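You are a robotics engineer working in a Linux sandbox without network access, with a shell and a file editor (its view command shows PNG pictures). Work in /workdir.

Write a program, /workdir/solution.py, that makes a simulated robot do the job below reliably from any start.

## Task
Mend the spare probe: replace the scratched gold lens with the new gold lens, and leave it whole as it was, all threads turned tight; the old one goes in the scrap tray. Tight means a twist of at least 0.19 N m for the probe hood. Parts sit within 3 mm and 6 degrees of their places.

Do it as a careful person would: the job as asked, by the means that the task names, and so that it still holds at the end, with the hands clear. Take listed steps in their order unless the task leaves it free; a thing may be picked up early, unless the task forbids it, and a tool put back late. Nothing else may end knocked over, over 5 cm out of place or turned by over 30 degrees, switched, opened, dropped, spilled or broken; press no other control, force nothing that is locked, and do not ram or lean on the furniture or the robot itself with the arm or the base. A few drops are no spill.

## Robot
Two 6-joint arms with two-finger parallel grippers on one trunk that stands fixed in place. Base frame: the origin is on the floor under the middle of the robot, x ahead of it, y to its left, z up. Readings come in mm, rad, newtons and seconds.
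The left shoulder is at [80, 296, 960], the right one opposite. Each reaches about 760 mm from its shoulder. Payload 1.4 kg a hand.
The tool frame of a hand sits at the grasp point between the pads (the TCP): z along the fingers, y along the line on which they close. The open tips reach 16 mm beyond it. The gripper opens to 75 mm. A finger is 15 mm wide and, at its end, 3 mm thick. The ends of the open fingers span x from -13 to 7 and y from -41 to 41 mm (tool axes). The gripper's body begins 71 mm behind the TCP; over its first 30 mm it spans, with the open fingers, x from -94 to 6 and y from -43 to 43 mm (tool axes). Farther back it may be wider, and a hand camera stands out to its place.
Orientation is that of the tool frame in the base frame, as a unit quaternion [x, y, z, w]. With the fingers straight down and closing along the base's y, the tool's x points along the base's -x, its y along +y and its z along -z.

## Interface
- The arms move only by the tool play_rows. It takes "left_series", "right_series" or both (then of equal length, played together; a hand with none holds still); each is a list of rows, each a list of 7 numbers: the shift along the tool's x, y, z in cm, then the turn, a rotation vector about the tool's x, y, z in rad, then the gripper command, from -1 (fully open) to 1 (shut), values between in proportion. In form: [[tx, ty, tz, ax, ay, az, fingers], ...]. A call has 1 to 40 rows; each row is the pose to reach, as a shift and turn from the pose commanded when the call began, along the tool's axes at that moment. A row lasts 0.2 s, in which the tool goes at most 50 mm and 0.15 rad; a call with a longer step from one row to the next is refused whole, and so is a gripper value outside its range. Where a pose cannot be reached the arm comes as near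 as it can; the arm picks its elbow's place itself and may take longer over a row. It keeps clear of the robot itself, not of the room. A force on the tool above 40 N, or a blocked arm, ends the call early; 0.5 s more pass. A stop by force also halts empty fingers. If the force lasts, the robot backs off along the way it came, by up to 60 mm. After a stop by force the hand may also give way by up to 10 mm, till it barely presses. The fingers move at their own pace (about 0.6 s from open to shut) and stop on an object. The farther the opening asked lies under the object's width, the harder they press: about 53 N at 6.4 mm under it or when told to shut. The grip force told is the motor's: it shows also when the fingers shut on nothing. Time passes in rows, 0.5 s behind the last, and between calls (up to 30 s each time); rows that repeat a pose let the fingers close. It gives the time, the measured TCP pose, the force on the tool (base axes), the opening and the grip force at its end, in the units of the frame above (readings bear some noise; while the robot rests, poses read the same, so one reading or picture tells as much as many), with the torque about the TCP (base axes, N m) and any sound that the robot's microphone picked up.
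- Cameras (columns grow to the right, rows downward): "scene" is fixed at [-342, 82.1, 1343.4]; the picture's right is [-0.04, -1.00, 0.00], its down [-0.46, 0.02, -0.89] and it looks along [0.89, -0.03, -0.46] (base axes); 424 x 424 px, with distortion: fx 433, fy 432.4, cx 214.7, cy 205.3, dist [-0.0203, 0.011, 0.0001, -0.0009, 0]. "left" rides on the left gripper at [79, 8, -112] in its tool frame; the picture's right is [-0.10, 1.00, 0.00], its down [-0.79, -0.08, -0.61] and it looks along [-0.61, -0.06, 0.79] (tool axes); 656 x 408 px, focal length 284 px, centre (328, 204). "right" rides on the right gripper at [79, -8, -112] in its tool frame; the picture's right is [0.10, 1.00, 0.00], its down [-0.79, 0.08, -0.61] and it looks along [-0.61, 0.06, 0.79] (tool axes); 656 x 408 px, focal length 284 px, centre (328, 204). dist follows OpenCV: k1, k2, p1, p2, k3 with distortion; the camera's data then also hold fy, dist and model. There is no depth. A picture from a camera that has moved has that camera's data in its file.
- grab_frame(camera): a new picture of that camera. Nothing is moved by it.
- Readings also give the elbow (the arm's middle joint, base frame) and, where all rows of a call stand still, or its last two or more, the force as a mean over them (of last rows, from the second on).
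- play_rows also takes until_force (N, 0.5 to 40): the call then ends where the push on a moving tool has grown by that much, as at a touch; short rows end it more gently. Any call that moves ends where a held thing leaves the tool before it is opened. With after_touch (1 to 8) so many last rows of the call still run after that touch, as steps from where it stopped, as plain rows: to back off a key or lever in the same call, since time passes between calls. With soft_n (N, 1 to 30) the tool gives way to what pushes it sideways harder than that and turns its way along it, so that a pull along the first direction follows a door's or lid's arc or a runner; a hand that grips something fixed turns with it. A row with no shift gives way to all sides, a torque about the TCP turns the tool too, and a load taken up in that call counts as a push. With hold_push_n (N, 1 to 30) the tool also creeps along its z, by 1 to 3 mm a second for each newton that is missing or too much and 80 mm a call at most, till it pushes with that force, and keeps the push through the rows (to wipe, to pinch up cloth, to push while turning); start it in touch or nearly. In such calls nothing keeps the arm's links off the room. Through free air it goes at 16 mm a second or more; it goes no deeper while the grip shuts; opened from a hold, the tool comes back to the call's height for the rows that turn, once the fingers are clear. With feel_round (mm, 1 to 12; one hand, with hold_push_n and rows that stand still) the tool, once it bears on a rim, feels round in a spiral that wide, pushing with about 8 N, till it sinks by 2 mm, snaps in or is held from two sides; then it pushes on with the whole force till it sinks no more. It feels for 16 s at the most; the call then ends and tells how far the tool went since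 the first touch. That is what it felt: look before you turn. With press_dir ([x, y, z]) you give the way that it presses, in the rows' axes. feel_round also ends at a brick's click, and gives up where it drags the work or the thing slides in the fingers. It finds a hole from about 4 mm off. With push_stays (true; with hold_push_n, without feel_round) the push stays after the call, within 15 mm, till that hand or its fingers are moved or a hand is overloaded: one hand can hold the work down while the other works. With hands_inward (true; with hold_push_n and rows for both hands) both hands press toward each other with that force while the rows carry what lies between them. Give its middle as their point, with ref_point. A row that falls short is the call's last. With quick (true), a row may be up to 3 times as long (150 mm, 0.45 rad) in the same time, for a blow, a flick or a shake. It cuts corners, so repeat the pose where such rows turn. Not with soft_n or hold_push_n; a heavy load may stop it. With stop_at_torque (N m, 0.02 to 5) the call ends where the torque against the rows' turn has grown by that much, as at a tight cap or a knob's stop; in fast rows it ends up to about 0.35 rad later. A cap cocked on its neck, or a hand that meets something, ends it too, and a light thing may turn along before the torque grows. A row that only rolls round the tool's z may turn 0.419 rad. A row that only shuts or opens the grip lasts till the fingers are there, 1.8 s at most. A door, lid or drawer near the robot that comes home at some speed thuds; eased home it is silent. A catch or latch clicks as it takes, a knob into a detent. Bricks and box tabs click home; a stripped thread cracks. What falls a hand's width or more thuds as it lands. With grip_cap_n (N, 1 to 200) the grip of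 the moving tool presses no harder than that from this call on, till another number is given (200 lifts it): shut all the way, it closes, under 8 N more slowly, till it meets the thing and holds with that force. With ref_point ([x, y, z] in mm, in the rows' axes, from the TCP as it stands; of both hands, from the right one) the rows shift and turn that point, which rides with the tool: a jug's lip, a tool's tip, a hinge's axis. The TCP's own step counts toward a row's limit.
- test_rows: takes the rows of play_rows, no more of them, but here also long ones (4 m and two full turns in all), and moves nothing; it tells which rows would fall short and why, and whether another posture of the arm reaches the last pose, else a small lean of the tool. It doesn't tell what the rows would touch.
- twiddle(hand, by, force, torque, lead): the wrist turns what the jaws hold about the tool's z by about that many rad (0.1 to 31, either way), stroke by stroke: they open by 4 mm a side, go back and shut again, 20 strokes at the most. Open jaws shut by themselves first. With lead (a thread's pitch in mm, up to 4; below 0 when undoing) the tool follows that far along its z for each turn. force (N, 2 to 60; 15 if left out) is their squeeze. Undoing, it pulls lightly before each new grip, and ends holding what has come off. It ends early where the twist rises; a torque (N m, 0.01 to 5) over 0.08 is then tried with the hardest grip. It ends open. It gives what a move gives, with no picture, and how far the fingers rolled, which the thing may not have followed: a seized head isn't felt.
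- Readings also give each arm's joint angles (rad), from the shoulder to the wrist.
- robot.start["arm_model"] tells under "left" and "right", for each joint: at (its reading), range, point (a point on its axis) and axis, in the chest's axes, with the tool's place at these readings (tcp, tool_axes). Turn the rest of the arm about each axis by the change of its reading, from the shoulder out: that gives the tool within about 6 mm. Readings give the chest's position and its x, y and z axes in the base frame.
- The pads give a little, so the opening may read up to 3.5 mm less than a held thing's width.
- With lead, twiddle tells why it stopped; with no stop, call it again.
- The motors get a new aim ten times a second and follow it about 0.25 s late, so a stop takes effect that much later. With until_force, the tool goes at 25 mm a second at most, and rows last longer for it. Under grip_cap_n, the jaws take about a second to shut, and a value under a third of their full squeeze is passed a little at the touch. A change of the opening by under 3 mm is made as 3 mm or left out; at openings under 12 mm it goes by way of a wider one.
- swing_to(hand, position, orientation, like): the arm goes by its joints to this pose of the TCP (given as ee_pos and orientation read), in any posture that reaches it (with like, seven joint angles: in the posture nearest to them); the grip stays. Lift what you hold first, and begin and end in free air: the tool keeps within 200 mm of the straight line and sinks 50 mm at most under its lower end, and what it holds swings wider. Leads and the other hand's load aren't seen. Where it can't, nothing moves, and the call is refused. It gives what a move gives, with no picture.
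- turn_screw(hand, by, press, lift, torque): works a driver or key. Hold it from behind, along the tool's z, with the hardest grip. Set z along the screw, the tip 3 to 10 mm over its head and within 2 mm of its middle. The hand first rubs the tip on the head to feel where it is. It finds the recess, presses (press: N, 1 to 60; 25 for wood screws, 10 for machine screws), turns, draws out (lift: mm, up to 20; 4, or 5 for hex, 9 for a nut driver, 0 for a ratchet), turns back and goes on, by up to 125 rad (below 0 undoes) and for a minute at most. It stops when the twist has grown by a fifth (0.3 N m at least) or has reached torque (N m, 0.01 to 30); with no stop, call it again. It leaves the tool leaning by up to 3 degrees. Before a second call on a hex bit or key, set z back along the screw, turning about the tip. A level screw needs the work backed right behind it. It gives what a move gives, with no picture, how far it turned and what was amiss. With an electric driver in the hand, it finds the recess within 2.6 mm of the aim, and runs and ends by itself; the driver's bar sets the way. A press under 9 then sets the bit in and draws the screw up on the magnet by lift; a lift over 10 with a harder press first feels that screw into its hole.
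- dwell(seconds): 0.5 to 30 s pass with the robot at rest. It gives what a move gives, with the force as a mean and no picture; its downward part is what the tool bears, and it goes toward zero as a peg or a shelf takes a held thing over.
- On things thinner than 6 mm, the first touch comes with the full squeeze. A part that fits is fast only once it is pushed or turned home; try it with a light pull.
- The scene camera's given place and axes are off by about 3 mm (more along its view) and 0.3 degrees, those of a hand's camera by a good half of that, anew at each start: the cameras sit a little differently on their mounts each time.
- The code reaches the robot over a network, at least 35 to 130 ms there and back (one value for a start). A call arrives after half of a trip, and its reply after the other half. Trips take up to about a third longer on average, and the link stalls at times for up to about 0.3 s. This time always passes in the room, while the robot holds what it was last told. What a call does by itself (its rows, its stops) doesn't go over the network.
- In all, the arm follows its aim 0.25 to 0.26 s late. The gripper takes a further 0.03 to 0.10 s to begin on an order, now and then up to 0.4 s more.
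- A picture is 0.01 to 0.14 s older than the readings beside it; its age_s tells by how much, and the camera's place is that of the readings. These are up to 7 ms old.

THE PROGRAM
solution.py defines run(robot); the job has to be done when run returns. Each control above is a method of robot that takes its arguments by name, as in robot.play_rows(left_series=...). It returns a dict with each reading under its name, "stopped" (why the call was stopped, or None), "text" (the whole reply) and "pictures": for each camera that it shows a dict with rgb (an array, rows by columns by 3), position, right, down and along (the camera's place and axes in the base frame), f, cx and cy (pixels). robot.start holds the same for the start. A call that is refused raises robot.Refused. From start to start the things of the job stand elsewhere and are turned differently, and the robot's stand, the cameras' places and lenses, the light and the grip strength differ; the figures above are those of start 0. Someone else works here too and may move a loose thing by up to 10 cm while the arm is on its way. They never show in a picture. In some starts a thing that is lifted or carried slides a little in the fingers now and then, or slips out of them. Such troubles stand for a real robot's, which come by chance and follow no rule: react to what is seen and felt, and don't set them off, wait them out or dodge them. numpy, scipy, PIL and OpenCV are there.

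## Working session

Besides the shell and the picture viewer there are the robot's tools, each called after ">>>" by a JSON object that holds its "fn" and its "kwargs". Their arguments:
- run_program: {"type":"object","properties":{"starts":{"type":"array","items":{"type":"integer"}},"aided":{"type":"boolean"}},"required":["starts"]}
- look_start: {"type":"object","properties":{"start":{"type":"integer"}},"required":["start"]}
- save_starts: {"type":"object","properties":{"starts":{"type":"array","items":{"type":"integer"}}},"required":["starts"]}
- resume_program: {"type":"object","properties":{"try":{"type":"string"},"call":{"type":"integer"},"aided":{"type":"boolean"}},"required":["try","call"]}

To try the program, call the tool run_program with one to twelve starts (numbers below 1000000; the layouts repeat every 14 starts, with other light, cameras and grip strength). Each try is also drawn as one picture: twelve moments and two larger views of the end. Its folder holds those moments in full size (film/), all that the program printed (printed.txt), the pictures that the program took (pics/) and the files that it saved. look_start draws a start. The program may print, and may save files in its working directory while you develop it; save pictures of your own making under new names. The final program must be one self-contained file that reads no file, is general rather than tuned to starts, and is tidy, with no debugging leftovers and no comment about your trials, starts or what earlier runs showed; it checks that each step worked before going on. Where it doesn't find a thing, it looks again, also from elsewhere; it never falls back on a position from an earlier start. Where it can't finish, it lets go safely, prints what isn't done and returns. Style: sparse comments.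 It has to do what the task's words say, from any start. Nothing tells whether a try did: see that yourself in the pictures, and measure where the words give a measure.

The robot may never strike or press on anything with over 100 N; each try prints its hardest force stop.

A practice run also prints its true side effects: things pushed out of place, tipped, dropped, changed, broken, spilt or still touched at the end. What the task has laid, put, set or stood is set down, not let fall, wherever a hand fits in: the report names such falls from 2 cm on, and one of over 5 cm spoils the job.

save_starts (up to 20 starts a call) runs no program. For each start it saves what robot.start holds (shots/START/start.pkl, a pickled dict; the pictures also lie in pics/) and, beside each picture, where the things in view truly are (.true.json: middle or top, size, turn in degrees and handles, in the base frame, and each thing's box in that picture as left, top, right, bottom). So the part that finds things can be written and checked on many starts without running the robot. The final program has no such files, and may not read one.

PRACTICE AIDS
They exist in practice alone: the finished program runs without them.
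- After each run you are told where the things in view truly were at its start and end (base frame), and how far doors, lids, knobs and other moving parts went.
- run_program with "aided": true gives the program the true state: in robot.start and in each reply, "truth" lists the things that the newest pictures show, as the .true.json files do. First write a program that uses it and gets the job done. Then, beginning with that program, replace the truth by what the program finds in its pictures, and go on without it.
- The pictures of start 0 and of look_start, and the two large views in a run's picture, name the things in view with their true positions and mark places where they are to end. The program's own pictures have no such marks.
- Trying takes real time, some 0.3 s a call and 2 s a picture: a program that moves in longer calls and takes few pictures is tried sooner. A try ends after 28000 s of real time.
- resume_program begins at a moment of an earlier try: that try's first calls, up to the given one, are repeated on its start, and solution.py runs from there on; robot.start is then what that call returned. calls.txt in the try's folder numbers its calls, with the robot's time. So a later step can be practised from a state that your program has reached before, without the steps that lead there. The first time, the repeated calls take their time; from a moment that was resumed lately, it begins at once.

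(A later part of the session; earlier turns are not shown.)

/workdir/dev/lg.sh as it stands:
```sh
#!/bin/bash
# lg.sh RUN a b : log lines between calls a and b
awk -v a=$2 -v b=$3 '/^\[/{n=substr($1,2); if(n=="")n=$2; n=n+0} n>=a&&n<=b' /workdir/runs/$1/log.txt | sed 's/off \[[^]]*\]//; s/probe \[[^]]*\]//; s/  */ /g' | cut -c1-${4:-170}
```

>>> {"fn": "run_program", "kwargs": {"starts": [612,613,614,615,616,617,618,619,620,621,622,623]}}

```text
start 612: the program ran to its end; ended at 1341 s after 752 calls; force stops 0; side effects: none; picture: runs/065_start612/film.png
truly, at the start (base frame, mm): gold lens middle [383.0, 70.0, 750.0], turned -92.0 degrees; probe hood middle [477.0, 124.0, 837.0], turned -45.0 degrees; scrap tray top [569.0, 61.0, 743.0], turned -113.0 degrees; optical flat case middle [237.0, 350.0, 749.0], turned -47.0 degrees; scrap tray middle [569.0, 61.0, 752.0], turned -113.0 degrees; leaflet middle [632.0, 331.0, 873.0], turned -56.0 degrees
truly, at the end (base frame, mm): red stop ring middle [477.0, 124.0, 849.0], turned -40.0 degrees; probe hood middle [477.0, 124.0, 837.0], turned -136.0 degrees; scratched gold lens middle [571.0, 57.0, 754.0], turned -48.0 degrees; scrap tray top [569.0, 61.0, 743.0], turned -113.0 degrees; optical flat case middle [237.0, 350.0, 749.0], turned -47.0 degrees; leaflet middle [632.0, 331.0, 873.0], turned -56.0 degrees; scrap tray middle [569.0, 61.0, 752.0], turned -113.0 degrees
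truly, parts that move: brown mailer right inner wall turns from 90 (shut) to 0 (open) degrees: 0 at the start, 0 to 0 on the way, 0 at the end; brown mailer right back ear turns from 90 (shut) to 0 (open) degrees: 0 at the start, 0 to 0 on the way, 0 at the end; brown mailer right lid wing turns from 90 (shut) to 0 (open) degrees: 0 at the start, 0 to 0 on the way, 0 at the end; brown mailer right wall top turns from 90 (shut) to 0 (open) degrees: 0 at the start, 0 to 0 on the way, 0 at the end; brown mailer right outer wall turns from 90 (shut) to 0 (open) degrees: -0 at the start, -0 to -0 on the way, -0 at the end; brown mailer front wall turns from 90 (shut) to 0 (open) degrees: 0 at the start, 0 to 0 on the way, 0 at the end; brown mailer back wall turns from 90 (shut) to 0 (open) degrees: -0 at the start, -0 to -0 on the way, -0 at the end
Mishap: it slipped out of the fingers.

start 613: the program ran to its end; ended at 1593 s after 863 calls; force stops 0; side effects: none; picture: runs/065_start613/film.png
truly, at the start (base frame, mm): gold lens middle [497.0, 185.0, 750.0], turned -5.0 degrees; red stop ring middle [407.0, 124.0, 849.0], turned -45.0 degrees; probe hood middle [407.0, 124.0, 837.0], turned -45.0 degrees; scrap tray top [513.0, 72.0, 743.0], turned 128.0 degrees; leaflet middle [548.0, 364.0, 873.0], turned -37.0 degrees; scrap tray middle [513.0, 72.0, 752.0], turned 128.0 degrees
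truly, at the end (base frame, mm): red stop ring middle [406.0, 124.0, 849.0], turned -40.0 degrees; probe hood middle [407.0, 124.0, 837.0], turned 177.0 degrees; scratched gold lens middle [515.0, 72.0, 754.0], turned 1.0 degrees; scrap tray top [514.0, 72.0, 743.0], turned 128.0 degrees; leaflet middle [548.0, 364.0, 873.0], turned -37.0 degrees; scrap tray middle [514.0, 72.0, 752.0], turned 128.0 degrees
truly, parts that move: brown mailer right back ear turns from 90 (shut) to 0 (open) degrees: 0 at the start, 0 to 0 on the way, 0 at the end; brown mailer right lid wing turns from 90 (shut) to 0 (open) degrees: 0 at the start, 0 to 0 on the way, 0 at the end; brown mailer right outer wall turns from 90 (shut) to 0 (open) degrees: -0 at the start, -0 to -0 on the way, -0 at the end; brown mailer right front ear turns from 90 (shut) to 0 (open) degrees: -0 at the start, -0 to -0 on the way, -0 at the end
Mishap: the blue ring met something too early, maybe with a second ring under it, and was put back.
Mishap: the fingers missed the scratched lens.
Mishap: the hood is not where it was.

start 614: the program ran to its end; ended at 1378 s after 772 calls; force stops 0; side effects: none; picture: runs/065_start614/film.png
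truly, at the start (base frame, mm): gold lens middle [471.0, 49.0, 750.0], turned -157.0 degrees; red stop ring middle [407.0, 124.0, 849.0], turned -45.0 degrees; probe hood middle [407.0, 124.0, 837.0], turned -45.0 degrees; scrap tray top [316.0, 54.0, 743.0], turned 8.0 degrees; scrap tray middle [316.0, 54.0, 752.0], turned 8.0 degrees; leaflet middle [620.0, 294.0, 873.0], turned -52.0 degrees
truly, at the end (base frame, mm): red stop ring middle [406.0, 124.0, 849.0], turned -43.0 degrees; probe hood middle [407.0, 124.0, 837.0], turned 138.0 degrees; scratched gold lens middle [316.0, 49.0, 754.0], turned -105.0 degrees; scrap tray top [313.0, 54.0, 743.0], turned 5.0 degrees; leaflet middle [620.0, 294.0, 873.0], turned -52.0 degrees; scrap tray middle [313.0, 54.0, 752.0], turned 5.0 degrees
truly, parts that move: brown mailer right lid wing turns from 90 (shut) to 0 (open) degrees: 0 at the start, 0 to 0 on the way, 0 at the end; brown mailer right inner wall turns from 90 (shut) to 0 (open) degrees: 0 at the start, 0 to 0 on the way, 0 at the end
Mishap: it slipped out of the fingers.

start 615: the program ran to its end; ended at 1146 s after 657 calls; force stops 0; side effects: none; picture: runs/065_start615/film.png
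truly, at the start (base frame, mm): gold lens middle [468.0, 166.0, 750.0], turned -168.0 degrees; probe hood middle [513.0, 89.0, 837.0], turned -45.0 degrees; scrap tray top [634.0, -20.0, 743.0], turned -91.0 degrees; sphere case middle [201.0, 244.0, 752.0], turned -47.0 degrees; optical flat case middle [272.0, 315.0, 749.0], turned -47.0 degrees; leaflet middle [611.0, 332.0, 873.0], turned -57.0 degrees
truly, at the end (base frame, mm): red stop ring middle [512.0, 88.0, 849.0], turned -44.0 degrees; probe hood middle [513.0, 89.0, 837.0], turned 139.0 degrees; scratched gold lens middle [632.0, -17.0, 754.0], turned -19.0 degrees; scrap tray top [634.0, -20.0, 743.0], turned -91.0 degrees; optical flat case middle [272.0, 315.0, 749.0], turned -47.0 degrees; leaflet middle [611.0, 332.0, 873.0], turned -57.0 degrees
truly, parts that move: brown mailer right lid wing turns from 90 (shut) to 0 (open) degrees: 0 at the start, 0 to 0 on the way, 0 at the end

start 616: the program ran to its end; ended at 1205 s after 668 calls; force stops 0; side effects: none; picture: runs/065_start616/film.png
truly, at the start (base frame, mm): gold lens middle [500.0, -53.0, 750.0], turned 78.0 degrees; red stop ring middle [442.0, 159.0, 849.0], turned -45.0 degrees; probe hood middle [442.0, 159.0, 837.0], turned -45.0 degrees; scrap tray top [450.0, 34.0, 743.0], turned -38.0 degrees; scrap tray middle [450.0, 34.0, 752.0], turned -38.0 degrees; optical flat case middle [202.0, 385.0, 749.0], turned -47.0 degrees; leaflet middle [553.0, 325.0, 873.0], turned -47.0 degrees
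truly, at the end (base frame, mm): red stop ring middle [442.0, 159.0, 849.0], turned -44.0 degrees; probe hood middle [442.0, 159.0, 837.0], turned 132.0 degrees; scratched gold lens middle [452.0, 29.0, 754.0], turned -61.0 degrees; scrap tray top [450.0, 34.0, 743.0], turned -38.0 degrees; leaflet middle [553.0, 325.0, 873.0], turned -47.0 degrees; optical flat case middle [202.0, 385.0, 749.0], turned -47.0 degrees; scrap tray middle [450.0, 34.0, 752.0], turned -38.0 degrees; brown mailer right back ear middle [99.0, 525.0, 741.0], turned to 0.0 degrees (shut 90.0, open 0.0)
truly, parts that move: brown mailer right back ear turns from 90 (shut) to 0 (open) degrees: 0 at the start, 0 to 0 on the way, 0 at the end; brown mailer right inner wall turns from 90 (shut) to 0 (open) degrees: 0 at the start, 0 to 0 on the way, 0 at the end
Mishap: the blue ring is not where it was.

start 617: the program ran to its end; ended at 1242 s after 693 calls; force stops 0; side effects: none; picture: runs/065_start617/film.png
truly, at the start (base frame, mm): gold lens middle [518.0, -39.0, 750.0], turned 105.0 degrees; red stop ring middle [513.0, 159.0, 849.0], turned -45.0 degrees; probe hood middle [513.0, 159.0, 837.0], turned -45.0 degrees; scrap tray top [654.0, 88.0, 743.0], turned -45.0 degrees; sphere case middle [202.0, 315.0, 752.0], turned -47.0 degrees; optical flat case middle [272.0, 385.0, 749.0], turned -47.0 degrees; brown mailer right inner wall middle [164.0, 416.0, 741.0], turned to 0.0 degrees (shut 90.0, open 0.0); scrap tray middle [654.0, 88.0, 752.0], turned -45.0 degrees
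truly, at the end (base frame, mm): red stop ring middle [513.0, 159.0, 849.0], turned -44.0 degrees; probe hood middle [513.0, 159.0, 837.0], turned 129.0 degrees; scratched gold lens middle [647.0, 91.0, 754.0], turned -78.0 degrees; scrap tray top [654.0, 88.0, 743.0], turned -45.0 degrees; optical flat case middle [272.0, 385.0, 749.0], turned -47.0 degrees; sphere case middle [202.0, 315.0, 752.0], turned -47.0 degrees; brown mailer right inner wall middle [164.0, 416.0, 741.0], turned to 0.0 degrees (shut 90.0, open 0.0); leaflet middle [710.0, 318.0, 873.0], turned -35.0 degrees; scrap tray middle [654.0, 88.0, 752.0], turned -45.0 degrees
truly, parts that move: brown mailer right inner wall turns from 90 (shut) to 0 (open) degrees: 0 at the start, 0 to 0 on the way, 0 at the end; brown mailer right wall top turns from 90 (shut) to 0 (open) degrees: 0 at the start, 0 to 0 on the way, 0 at the end; brown mailer right outer wall turns from 90 (shut) to 0 (open) degrees: -0 at the start, -0 to -0 on the way, -0 at the end; brown mailer right back ear turns from 90 (shut) to 0 (open) degrees: 0 at the start, 0 to 0 on the way, 0 at the end; brown mailer right lid wing turns from 90 (shut) to 0 (open) degrees: 0 at the start, 0 to 0 on the way, 0 at the end
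Mishap: the new lens is not where it was.

start 618: the program ran to its end; ended at 1202 s after 688 calls; force stops 0; side effects: none; picture: runs/065_start618/film.png
truly, at the start (base frame, mm): gold lens middle [598.0, 104.0, 750.0], turned -25.0 degrees; probe hood middle [513.0, 230.0, 837.0], turned -45.0 degrees; scrap tray top [458.0, 127.0, 743.0], turned 12.0 degrees; sphere case middle [202.0, 385.0, 752.0], turned -47.0 degrees; optical flat case middle [272.0, 456.0, 749.0], turned -47.0 degrees; brown mailer right inner wall middle [164.0, 487.0, 741.0], turned to 0.0 degrees (shut 90.0, open 0.0); scrap tray middle [458.0, 127.0, 752.0], turned 12.0 degrees; brown mailer right wall top middle [141.0, 509.0, 741.0], turned to 0.0 degrees (shut 90.0, open 0.0); brown mailer right outer wall middle [118.0, 532.0, 741.0], turned to -0.0 degrees (shut 90.0, open 0.0); brown mailer right front ear middle [54.0, 481.0, 741.0], turned to -0.0 degrees (shut 90.0, open 0.0); leaflet middle [629.0, 441.0, 873.0], turned -45.0 degrees; brown mailer right back ear middle [170.0, 596.0, 741.0], turned to 0.0 degrees (shut 90.0, open 0.0)
truly, at the end (base frame, mm): red stop ring middle [512.0, 229.0, 849.0], turned -60.0 degrees; probe hood middle [513.0, 230.0, 837.0], turned 139.0 degrees; scratched gold lens middle [459.0, 122.0, 754.0], turned -121.0 degrees; scrap tray top [458.0, 127.0, 743.0], turned 12.0 degrees; scrap tray middle [458.0, 127.0, 752.0], turned 12.0 degrees; optical flat case middle [272.0, 456.0, 749.0], turned -47.0 degrees; leaflet middle [629.0, 441.0, 873.0], turned -45.0 degrees; brown mailer right inner wall middle [164.0, 487.0, 741.0], turned to 0.0 degrees (shut 90.0, open 0.0); brown mailer right wall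 top middle [141.0, 509.0, 741.0], turned to 0.0 degrees (shut 90.0, open 0.0); brown mailer right outer wall middle [118.0, 532.0, 741.0], turned to -0.0 degrees (shut 90.0, open 0.0)
truly, parts that move: brown mailer right inner wall turns from 90 (shut) to 0 (open) degrees: 0 at the start, 0 to 0 on the way, 0 at the end; brown mailer right wall top turns from 90 (shut) to 0 (open) degrees: 0 at the start, 0 to 0 on the way, 0 at the end; brown mailer right outer wall turns from 90 (shut) to 0 (open) degrees: -0 at the start, -0 to -0 on the way, -0 at the end; brown mailer right front ear turns from 90 (shut) to 0 (open) degrees: -0 at the start, -0 to -0 on the way, -0 at the end; brown mailer right back ear turns from 90 (shut) to 0 (open) degrees: 0 at the start, 0 to 0 on the way, 0 at the end

start 619: the program ran to its end; ended at 1240 s after 691 calls; force stops 0; side effects: none; picture: runs/065_start619/film.png
truly, at the start (base frame, mm): gold lens middle [543.0, -96.0, 750.0], turned 157.0 degrees; red stop ring middle [442.0, 159.0, 849.0], turned -45.0 degrees; probe hood middle [442.0, 159.0, 837.0], turned -45.0 degrees; scrap tray top [482.0, 16.0, 743.0], turned 92.0 degrees; leaflet middle [528.0, 306.0, 873.0], turned -47.0 degrees; scrap tray middle [482.0, 16.0, 752.0], turned 92.0 degrees; optical flat case middle [202.0, 385.0, 749.0], turned -47.0 degrees
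truly, at the end (base frame, mm): red stop ring middle [442.0, 159.0, 849.0], turned -73.0 degrees; probe hood middle [442.0, 159.0, 837.0], turned 135.0 degrees; scratched gold lens middle [487.0, 14.0, 754.0], turned -28.0 degrees; scrap tray top [482.0, 16.0, 743.0], turned 92.0 degrees; leaflet middle [528.0, 306.0, 873.0], turned -47.0 degrees; optical flat case middle [202.0, 385.0, 749.0], turned -47.0 degrees; scrap tray middle [482.0, 16.0, 752.0], turned 92.0 degrees; brown mailer right back ear middle [99.0, 525.0, 741.0], turned to 0.0 degrees (shut 90.0, open 0.0)
truly, parts that move: brown mailer right back ear turns from 90 (shut) to 0 (open) degrees: 0 at the start, 0 to 0 on the way, 0 at the end; brown mailer right inner wall turns from 90 (shut) to 0 (open) degrees: 0 at the start, 0 to 0 on the way, 0 at the end
Mishap: the scratched lens is not as it was put.

start 620: the program ran to its end; ended at 1143 s after 648 calls; force stops 0; side effects: none; picture: runs/065_start620/film.png
truly, at the start (base frame, mm): gold lens middle [531.0, 37.0, 750.0], turned 145.0 degrees; red stop ring middle [477.0, 194.0, 849.0], turned -45.0 degrees; probe hood middle [477.0, 194.0, 837.0], turned -45.0 degrees; scrap tray top [619.0, 124.0, 743.0], turned -45.0 degrees; optical flat case middle [237.0, 421.0, 749.0], turned -47.0 degrees; leaflet middle [631.0, 454.0, 873.0], turned -45.0 degrees; scrap tray middle [619.0, 124.0, 752.0], turned -45.0 degrees
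truly, at the end (base frame, mm): red stop ring middle [478.0, 195.0, 849.0], turned -44.0 degrees; probe hood middle [477.0, 194.0, 837.0], turned 122.0 degrees; scratched gold lens middle [621.0, 127.0, 754.0], turned -4.0 degrees; scrap tray top [619.0, 124.0, 743.0], turned -45.0 degrees; leaflet middle [631.0, 454.0, 873.0], turned -45.0 degrees; scrap tray middle [619.0, 124.0, 752.0], turned -45.0 degrees
truly, parts that move: brown mailer right inner wall turns from 90 (shut) to 0 (open) degrees: 0 at the start, 0 to 0 on the way, 0 at the end

start 621: the program ran to its end; ended at 1236 s after 697 calls; force stops 0; side effects: none; picture: runs/065_start621/film.png
truly, at the start (base frame, mm): gold lens middle [413.0, -30.0, 750.0], turned 18.0 degrees; red stop ring middle [477.0, 124.0, 849.0], turned -45.0 degrees; probe hood middle [477.0, 124.0, 837.0], turned -45.0 degrees; scrap tray top [571.0, 61.0, 743.0], turned -84.0 degrees; sphere case middle [166.0, 279.0, 752.0], turned -47.0 degrees; optical flat case middle [237.0, 350.0, 749.0], turned -47.0 degrees; scrap tray middle [571.0, 61.0, 752.0], turned -84.0 degrees; brown mailer right inner wall middle [128.0, 381.0, 741.0], turned to 0.0 degrees (shut 90.0, open 0.0); leaflet middle [671.0, 282.0, 873.0], turned -58.0 degrees
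truly, at the end (base frame, mm): red stop ring middle [476.0, 124.0, 849.0], turned -43.0 degrees; probe hood middle [477.0, 124.0, 837.0], turned 128.0 degrees; scratched gold lens middle [570.0, 59.0, 754.0], turned -93.0 degrees; scrap tray top [572.0, 61.0, 743.0], turned -84.0 degrees; optical flat case middle [237.0, 350.0, 749.0], turned -47.0 degrees; sphere case middle [166.0, 279.0, 752.0], turned -47.0 degrees; brown mailer right inner wall middle [128.0, 381.0, 741.0], turned to 0.0 degrees (shut 90.0, open 0.0); scrap tray middle [572.0, 61.0, 752.0], turned -84.0 degrees; leaflet middle [671.0, 282.0, 873.0], turned -58.0 degrees
truly, parts that move: brown mailer right inner wall turns from 90 (shut) to 0 (open) degrees: 0 at the start, 0 to 0 on the way, 0 at the end; brown mailer right back ear turns from 90 (shut) to 0 (open) degrees: 0 at the start, 0 to 0 on the way, 0 at the end; brown mailer right lid wing turns from 90 (shut) to 0 (open) degrees: 0 at the start, 0 to 0 on the way, 0 at the end; brown mailer right wall top turns from 90 (shut) to 0 (open) degrees: 0 at the start, 0 to 0 on the way, 0 at the end; brown mailer right outer wall turns from 90 (shut) to 0 (open) degrees: -0 at the start, -0 to -0 on the way, -0 at the end
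Mishap: it slipped out of the fingers.

start 622: the program ran to its end; ended at 1121 s after 638 calls; force stops 0; side effects: none; picture: runs/065_start622/film.png
truly, at the start (base frame, mm): gold lens middle [563.0, 77.0, 750.0], turned -58.0 degrees; red stop ring middle [513.0, 159.0, 849.0], turned -45.0 degrees; probe hood middle [513.0, 159.0, 837.0], turned -45.0 degrees; scrap tray top [514.0, -56.0, 743.0], turned -112.0 degrees; sphere case middle [202.0, 315.0, 752.0], turned -47.0 degrees; optical flat case middle [272.0, 385.0, 749.0], turned -47.0 degrees; leaflet middle [620.0, 306.0, 873.0], turned -47.0 degrees; scrap tray middle [514.0, -56.0, 752.0], turned -112.0 degrees
truly, at the end (base frame, mm): red stop ring middle [512.0, 159.0, 849.0], turned -45.0 degrees; probe hood middle [513.0, 159.0, 837.0], turned 142.0 degrees; scratched gold lens middle [517.0, -57.0, 754.0], turned -66.0 degrees; scrap tray top [514.0, -56.0, 743.0], turned -112.0 degrees; optical flat case middle [272.0, 385.0, 749.0], turned -47.0 degrees; sphere case middle [202.0, 315.0, 752.0], turned -47.0 degrees; leaflet middle [620.0, 306.0, 873.0], turned -47.0 degrees; scrap tray middle [514.0, -56.0, 752.0], turned -112.0 degrees

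start 623: the program ran to its end; ended at 1314 s after 727 calls; force stops 0; side effects: none; picture: runs/065_start623/film.png
truly, at the start (base frame, mm): gold lens middle [576.0, 11.0, 750.0], turned -172.0 degrees; red stop ring middle [442.0, 159.0, 849.0], turned -45.0 degrees; probe hood middle [442.0, 159.0, 837.0], turned -45.0 degrees; scrap tray top [509.0, 81.0, 743.0], turned 147.0 degrees; scrap tray middle [509.0, 81.0, 752.0], turned 147.0 degrees; leaflet middle [601.0, 392.0, 873.0], turned -46.0 degrees
truly, at the end (base frame, mm): red stop ring middle [441.0, 159.0, 849.0], turned -41.0 degrees; probe hood middle [442.0, 159.0, 837.0], turned -84.0 degrees; scratched gold lens middle [515.0, 80.0, 754.0], turned -49.0 degrees; scrap tray top [509.0, 81.0, 743.0], turned 147.0 degrees; leaflet middle [601.0, 392.0, 873.0], turned -46.0 degrees; scrap tray middle [509.0, 81.0, 752.0], turned 147.0 degrees
truly, parts that move: brown mailer right front ear turns from 90 (shut) to 0 (open) degrees: -0 at the start, -0 to -0 on the way, -0 at the end; brown mailer right back ear turns from 90 (shut) to 0 (open) degrees: 0 at the start, 0 to 0 on the way, 0 at the end; brown mailer right inner wall turns from 90 (shut) to 0 (open) degrees: 0 at the start, 0 to 0 on the way, 0 at the end
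Mishap: it slipped out of the fingers.
```

```bash
cd /workdir && cmp solution.py dev/final_v5.py && echo same && wc -l solution.py && python3 -m py_compile solution.py && echo compiled && grep -nE "open\(|imwrite|truth|np\.save|pickle|\.load\(" solution.py; python3 dev/final_views.py 065; ls view/m.png
```

```text
same
1598 solution.py
compiled
view/m.png
```

```bash
cd /workdir && grep -nE "#|\"\"\"" solution.py | head -150
```

```text
1:"""Replaces the scratched gold lens of the spare probe, with the left arm and its hand camera.
5:"""
20:    """A step did not work."""
50:    """The shift and turn that take pose B to pose A."""
55:    """The tool's axes for level jaws, with the fingers leaning from plumb toward the heading."""
68:# ---------------------------------------------------------------- the arm
71:FRICTION = np.array([8, 30, 18, 21, 19, 15]) / 1000  # how far a joint's aim leads it, rad
88:        """The tool's pose and its Jacobian."""
102:        """The joint angles for a pose, near q, or None."""
119:        """How far a posture is from the joints' ends and from a straight or folded elbow, rad."""
124:    """Moves the left arm joint by joint, leading each joint by what its friction takes."""
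159:        """Plays joint aims as rows."""
201:        """Takes one small step toward a pose with as few joints as will do, and learns their friction."""
227:        """Creeps straight up or down to a pose; False where something holds the tool back."""
241:        """The tool's pose when a posture is swung up from the shoulder, which takes no more reach."""
245:        """Lifts the hand; at the end of the arm's reach it draws back along the fingers, or swings up."""
257:        """Shuts the jaws; tells whether they hold a thing of about that width."""
265:# ---------------------------------------------------------------- shapes
278:    """A turned part: solids (z0, z1, r0, r1), rims (z, r) and straight flanks (z0, z1, r)."""
300:        """Points on the edges that are seen from the eye, and the edges' directions."""
326:    """The probe's fixed body, in a frame on the table under its axis."""
348:# ---------------------------------------------------------------- pictures
353:# lowest and highest hue, least saturation
358:    """A picture of the hand camera, and where that camera was."""
386:        """An image's values at some points; 0 outside it."""
414:        """The shift across the view, within about that reach, at which a shape's edges match best."""
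452:        """Fits a shape's edges near pose T. Gives the share that match, the correction and its spread."""
462:        """How much of a shape's outline lies on edges and how much is in view; points that crowd together count less."""
471:        """The middles of round dark spots, and their radii in pixels."""
484:        """Where the dark spots of about that radius lie on a level."""
490:        """Where the picture is even, and how much less blue it is than most of the even ones among these points."""
499:        """The even, bluish region on which most of these points lie."""
507:        """What is grey beside the bluish table on which these points lie."""
517:        """How much of the outline round some points has a colour."""
526:        """Where the patches of a mask with a radius between two bounds lie on a level."""
536:        """Fits the outline of a box on the table to a patch. Gives their overlap and the box's pose."""
556:    """The outlines of a mask's patches, largest first."""
568:    """A Kalman filter for the probe's place, the joints' offsets and play, and the camera's seat."""
605:        """An earlier view, with its camera placed by what is known now."""
610:        """Fits the probe in a view; gives the share of edges that match, and the filter's new state."""
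628:        """Looks for the hood's hole above two of the plate's screws."""
660:# ---------------------------------------------------------------- the job
662:PINCH = np.array([-2.0, 0.0, 12.5])  # the point between the pads that goes to a part's waist
665:# distance and bearing from the shoulder, height, heading and pitch of the fingers
669:CLOSE_LOOKS = [*itertools.product((100, 140, 190), (0.1, 0.3, 0.5)), (100, 0.7), (150, 0.7), (120, 0.85)]  # height, pitch
676:TIGHT = 0.58  # N m as read: the twist asked for, the wrist's friction and a margin
679:UNSEEN_SLOPE = 0.3  # how far a thing on unseen ground is taken to lean back, per height
680:FAR_OUT = 600  # from this far from the shoulder, unseen ground is taken for a wall
681:# headings and tilts in which a fallen part may rest, flat or against something
707:    """Distinct places, first those on which most of the feet agree."""
727:    """The tilt at which a part in that hold is set down: as near upright as the hand's pitch allows."""
745:    """How far some points stay from an upright cylinder on the table."""
750:    """A line of poses, shifted along a way till the points X get no deeper into something than at its ends."""
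757:    """A ring of some colour, or the hood. Its foot is the point of the floor under its waist.
760:    """
767:        self.at, self.put = None, False  # its pose while it is loose, and whether the hand left it there
773:        """Its pose on a floor, with the top tilted toward the heading."""
781:        """Pose T, put flat if it lacks no more than that angle."""
791:        """Its pose in the tool's frame, when the fingers lean so much against its axis."""
797:        """Its pose in the tool's frame, when it lies on its side with a finger on either end."""
808:        """Fits it near a pose; gives the share of edges that match and the correction."""
813:        """Tries some ways to rest in views, each with its feet. Gives the share of edges that all views show, and the pose."""
838:        self.stack = [self.old, Part("blue ring", "blue"), Part("red ring", "red"), self.hood]  # from the bottom up
840:        self.turns, self.tight = 0.0, False  # how far the hood is undone
844:        self.missed = []  # the tool's poses for the grips that have just failed
846:    # ---- where things are
892:        """Finds how the held part sits in the fingers; it is taken to have tipped only if that fits far better."""
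907:        """The pose of a part that rests near pose T, or None."""
913:        """Whether a view shows a part in its place on the probe."""
926:        """Where a view shows the hood's open end, or a grey patch of its size with the table behind it."""
937:        """The places in a view where a part may have its foot, nearest first."""
947:        """Where in a view a lost part may have its foot: on top of the probe, or else on the table."""
954:        """Whether a place is off the table or belongs to something else."""
961:        """The pose of a part that stands upright somewhere in a view, or None."""
966:        """Gives the share of the tray that shows in a view, and its pose."""
974:        """Notes where the tray has been moved to; tells whether it shows in the view."""
983:        """Notes where the loose parts in a view have been moved to."""
991:        """Adds the bare table in a view to the map, and gives it. Unseen ground beyond the probe may have things on it."""
1018:        """Goes from lookout to lookout till two of them agree on the probe; gives the views."""
1034:        """Finds the probe, the bare table, the tray and the new lens."""
1037:        for share in (0.15, 0.85, 0.5):  # views from three sides tell the joints' offsets
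1054:        """Looks down on a place from up to three sides."""
1069:        """The pose of a part that rests any way up near a place, or None. A covered place is tried even if no colour shows."""
1083:        """Looks for a part from all the lookouts, then closely where the table is no longer bare and where they show it."""
1100:    # ---- where the hand may go
1103:        """How far some points stay from the things on the table."""
1121:        """Goes to a pose, round the trunk and the unseen ground, and as high over the things on the way as they need."""
1150:        """How far some points have to rise to clear the table and the things on it."""
1155:        """How well the hand gets at a part in pose T with that hold: 12 at best, at a pinch below 0."""
1163:        if tool[2, 0] > 0:  # pitched back, the hand's body leans far out, and low
1169:        """The merit and pose of a part at a place, turned to suit the hand and, if it is laid flat, the next grip."""
1182:        """The merit, pose and hold of the best grip on a loose part, among those that do or do not right it."""
1199:        """The hold with which the hand best gets at an upright part in all these places, and its merit."""
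1208:        """The tray's middle, or a place in it nearer to the arm if that is far off."""
1214:        """The merit of the best place on the table that is out of the way of all that is still to do, and that place."""
1242:    # ---- taking and putting
1245:        """Grips a part that is in pose T, and lifts it."""
1251:            least = 0.43 if toppled(T) or height < part.depth else 0.55  # the hand's shadow dims the edges
1289:        """Picks up an upright part so that the hand also gets to the target with it, if need be from a better place."""
1312:        """Lets the held part down to pose T and beyond till it bears on something; tells how far it stays above T."""
1350:        """Brings the held part to that height over its seat on the probe, by sight."""
1363:        """Lowers the held part into its place on the probe; where it meets the rim, it tries again a little aside."""
1381:    # ---- the hood's thread
1435:        """Turns the hood down, in ever shorter steps, till the twist tells that it is tight."""
1455:    # ---- the steps
1472:        """Tells the order of the rings on the probe by the colours of their flanks."""
1499:        """Moves a part to a free place, and rights it by up to a quarter turn or else lays it so that it can be righted."""
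1513:        """Frees the hand and lifts it clear; what it carries is set down on the table."""
1527:        """After a mishap: frees the hand, finds the part anew, and checks that it has knocked nothing off the probe."""
1533:        if part is self.old and self.old_in_tray() and not part.put:  # where it fell, it stays only if the hand does not fit in
1541:        """The step that is due as things stand and the part that it is about, or None when all is done."""
```

View /workdir/view/m.png

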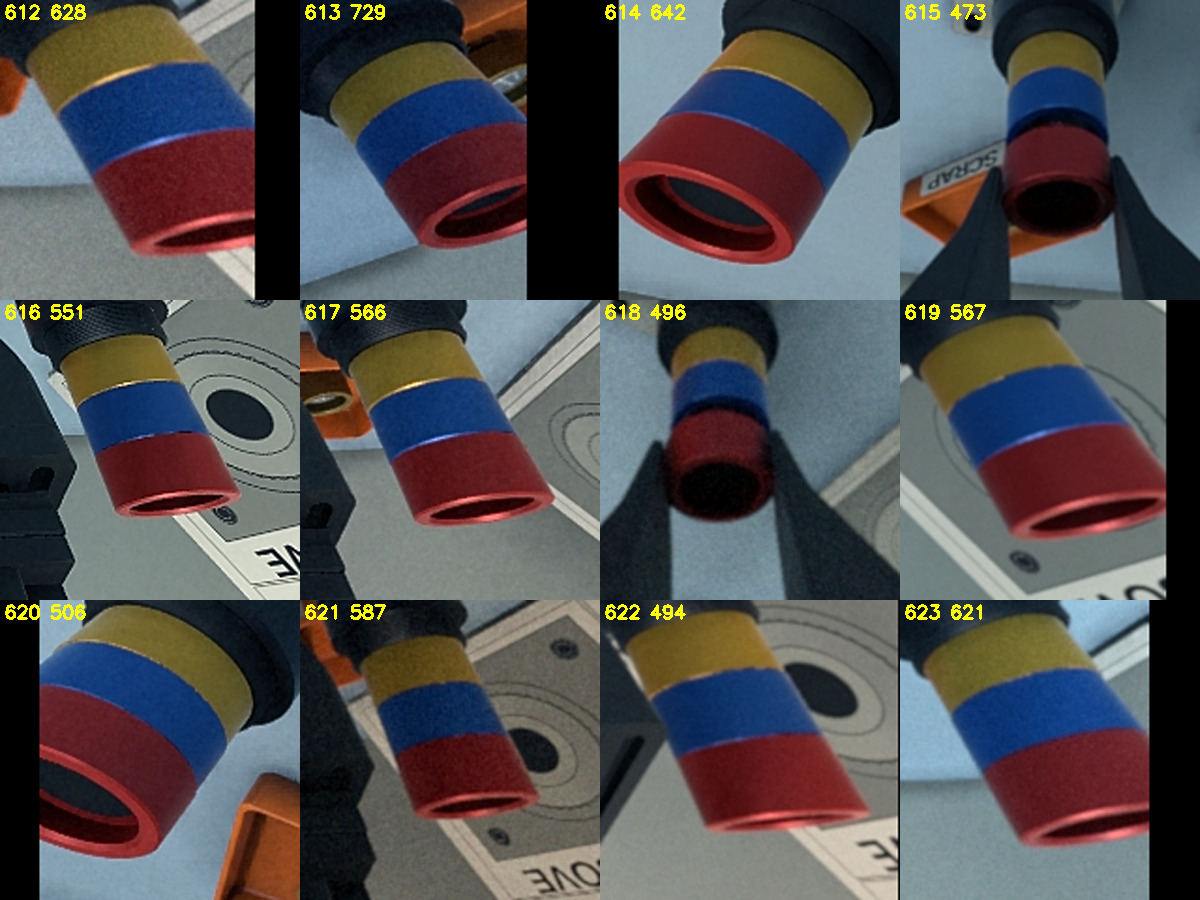

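```bash
cd /workdir && cat dev/final_views.py | head -40; ls -d */ ; cat dev/ev.sh; ls -d */*065* 2>/dev/null
```

```text
"""final_views.py RUNPREFIX: the stack just before the hood goes back on, for each try (crop round the probe)."""
import sys,glob,json,cv2,numpy as np,re
tiles=[]
for d in sorted(glob.glob(f'/workdir/runs/{sys.argv[1]}_start*'),key=lambda s:int(s.split('start')[-1])):
    best=None
    fs=sorted(glob.glob(d+'/pics/*_left.png'))
    for f in fs[len(fs)*2//3:]:
        im=cv2.imread(f); h,s,v=cv2.split(cv2.cvtColor(cv2.GaussianBlur(im,(0,0),.8).astype(np.float32)/255,cv2.COLOR_BGR2HSV))
        red=(((h-315)%360<55)&(s>.3)&(v>.08)); blue=(h>208)&(h<240)&(s>.52)&(v>.08); gold=(h>33)&(h<80)&(s>.25)&(v>.08)
        k=np.ones((25,25),np.uint8); near=cv2.dilate(blue.astype(np.uint8),k)>0
        sc=min((red&near).sum(),(gold&near).sum())
        if best is None or sc>=best[0]: 
            ys,xs=np.nonzero(red&near); best=(sc,f,im,(int(xs.mean()),int(ys.mean())) if len(xs) else (328,150))
    _,f,im,(x,y)=best
    im=cv2.copyMakeBorder(im,80,80,80,80,0); t=cv2.resize(np.clip(im[y:y+160,x:x+160]*1.6,0,255).astype(np.uint8),(300,300),interpolation=cv2.INTER_CUBIC)
    cv2.putText(t,d.split('start')[-1]+' '+f[-12:-9],(4,18),0,.6,(0,255,255),2); tiles.append(t)
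while len(tiles)%4: tiles.append(tiles[0]*0)
cv2.imwrite('/workdir/view/m.png',np.vstack([np.hstack(tiles[i:i+4]) for i in range(0,len(tiles),4)]))
__pycache__/
dev/
pics/
runs/
shots/
src/
src_ctx10a/
src_ctx12a/
src_ctx2/
src_ctx3/
src_ctx4/
src_ctx5/
src_ctx6a/
src_ctx6b/
src_ctx7a/
src_ctx7b/
src_ctx8a/
src_ctx9a/
src_v3/
start0/
view/
#!/bin/bash
# ev.sh RUN [a b]: main events
/workdir/dev/lg.sh $1 ${2:-0} ${3:-9999} 150 | grep "PRINT\|>> stand\|>> take\|identified\|\] way\|DROP\|Error\|STOP" | grep -v "\] pitch"| sed 's/array//g' | cut -c1-120
runs/065_start612
runs/065_start613
runs/065_start614
runs/065_start615
runs/065_start616
runs/065_start617
runs/065_start618
runs/065_start619
runs/065_start620
runs/065_start621
runs/065_start622
runs/065_start623
```

```bash
cd /workdir && for s in 615 618; do echo == $s; ls runs/065_start$s; ls runs/065_start$s/film; cat runs/065_start$s/printed.txt | tail -30; ls runs/065_start$s/pics | tail -24 | tr '\n' ' '; echo; done
```

```text
== 615
calls.txt
film
film.png
pics
printed.txt
solution.py
00_0s.png
01_40s.png
02_83s.png
03_134s.png
04_202s.png
05_278s.png
06_387s.png
07_535s.png
08_733s.png
09_857s.png
10_1004s.png
11_1146s.png
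498_left.json 498_left.png 508_left.json 508_left.png 520_left.json 520_left.png 524_left.json 524_left.png 534_left.json 534_left.png 535_left.json 535_left.png 550_left.json 550_left.png 559_left.json 559_left.png 578_left.json 578_left.png 584_left.json 584_left.png 586_left.json 586_left.png 711_left.json 711_left.png 
== 618
calls.txt
film
film.png
pics
printed.txt
solution.py
00_0s.png
01_37s.png
02_91s.png
03_143s.png
04_210s.png
05_298s.png
06_412s.png
07_568s.png
08_778s.png
09_912s.png
10_1075s.png
11_1202s.png
540_left.json 540_left.png 547_left.json 547_left.png 552_left.json 552_left.png 558_left.json 558_left.png 559_left.json 559_left.png 572_left.json 572_left.png 581_left.json 581_left.png 583_left.json 583_left.png 601_left.json 601_left.png 610_left.json 610_left.png 612_left.json 612_left.png 743_left.json 743_left.png 
```

```bash
cd /workdir && python3 - <<'E'
import cv2,numpy as np
rows=[]
for s,ids in ((615,(559,578,584,711)),(618,(583,601,610,743))):
    ims=[]
    for i in ids:
        im=cv2.imread(f'runs/065_start{s}/pics/{i}_left.png'); im=np.clip(im*1.5,0,255).astype(np.uint8)
        cv2.putText(im,f'{s} {i}',(4,20),0,.7,(0,255,255),2); ims.append(im)
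    rows+= [np.hstack(ims[:2]),np.hstack(ims[2:])]
cv2.imwrite('view/last_two.png',np.vstack(rows))
E
```

```text
(no output)
```

View /workdir/view/last_two.png

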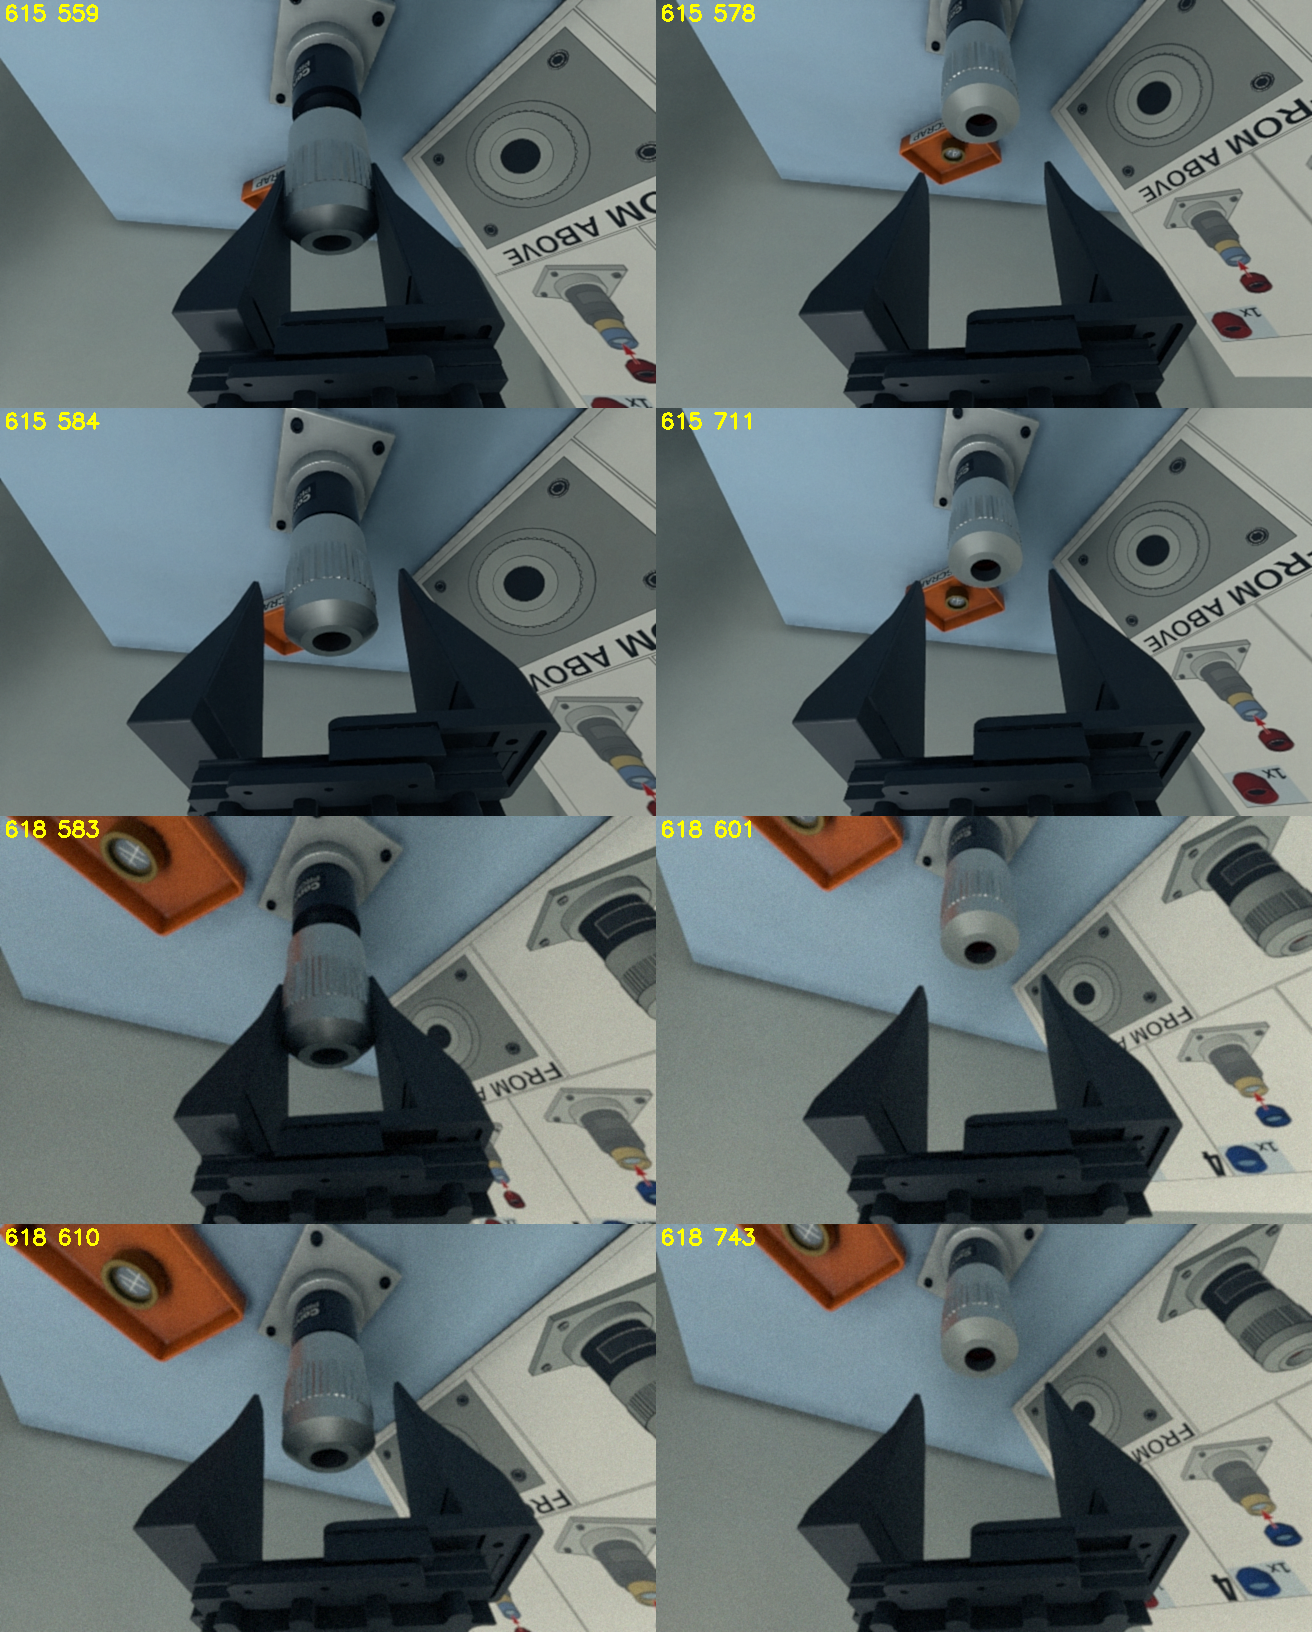

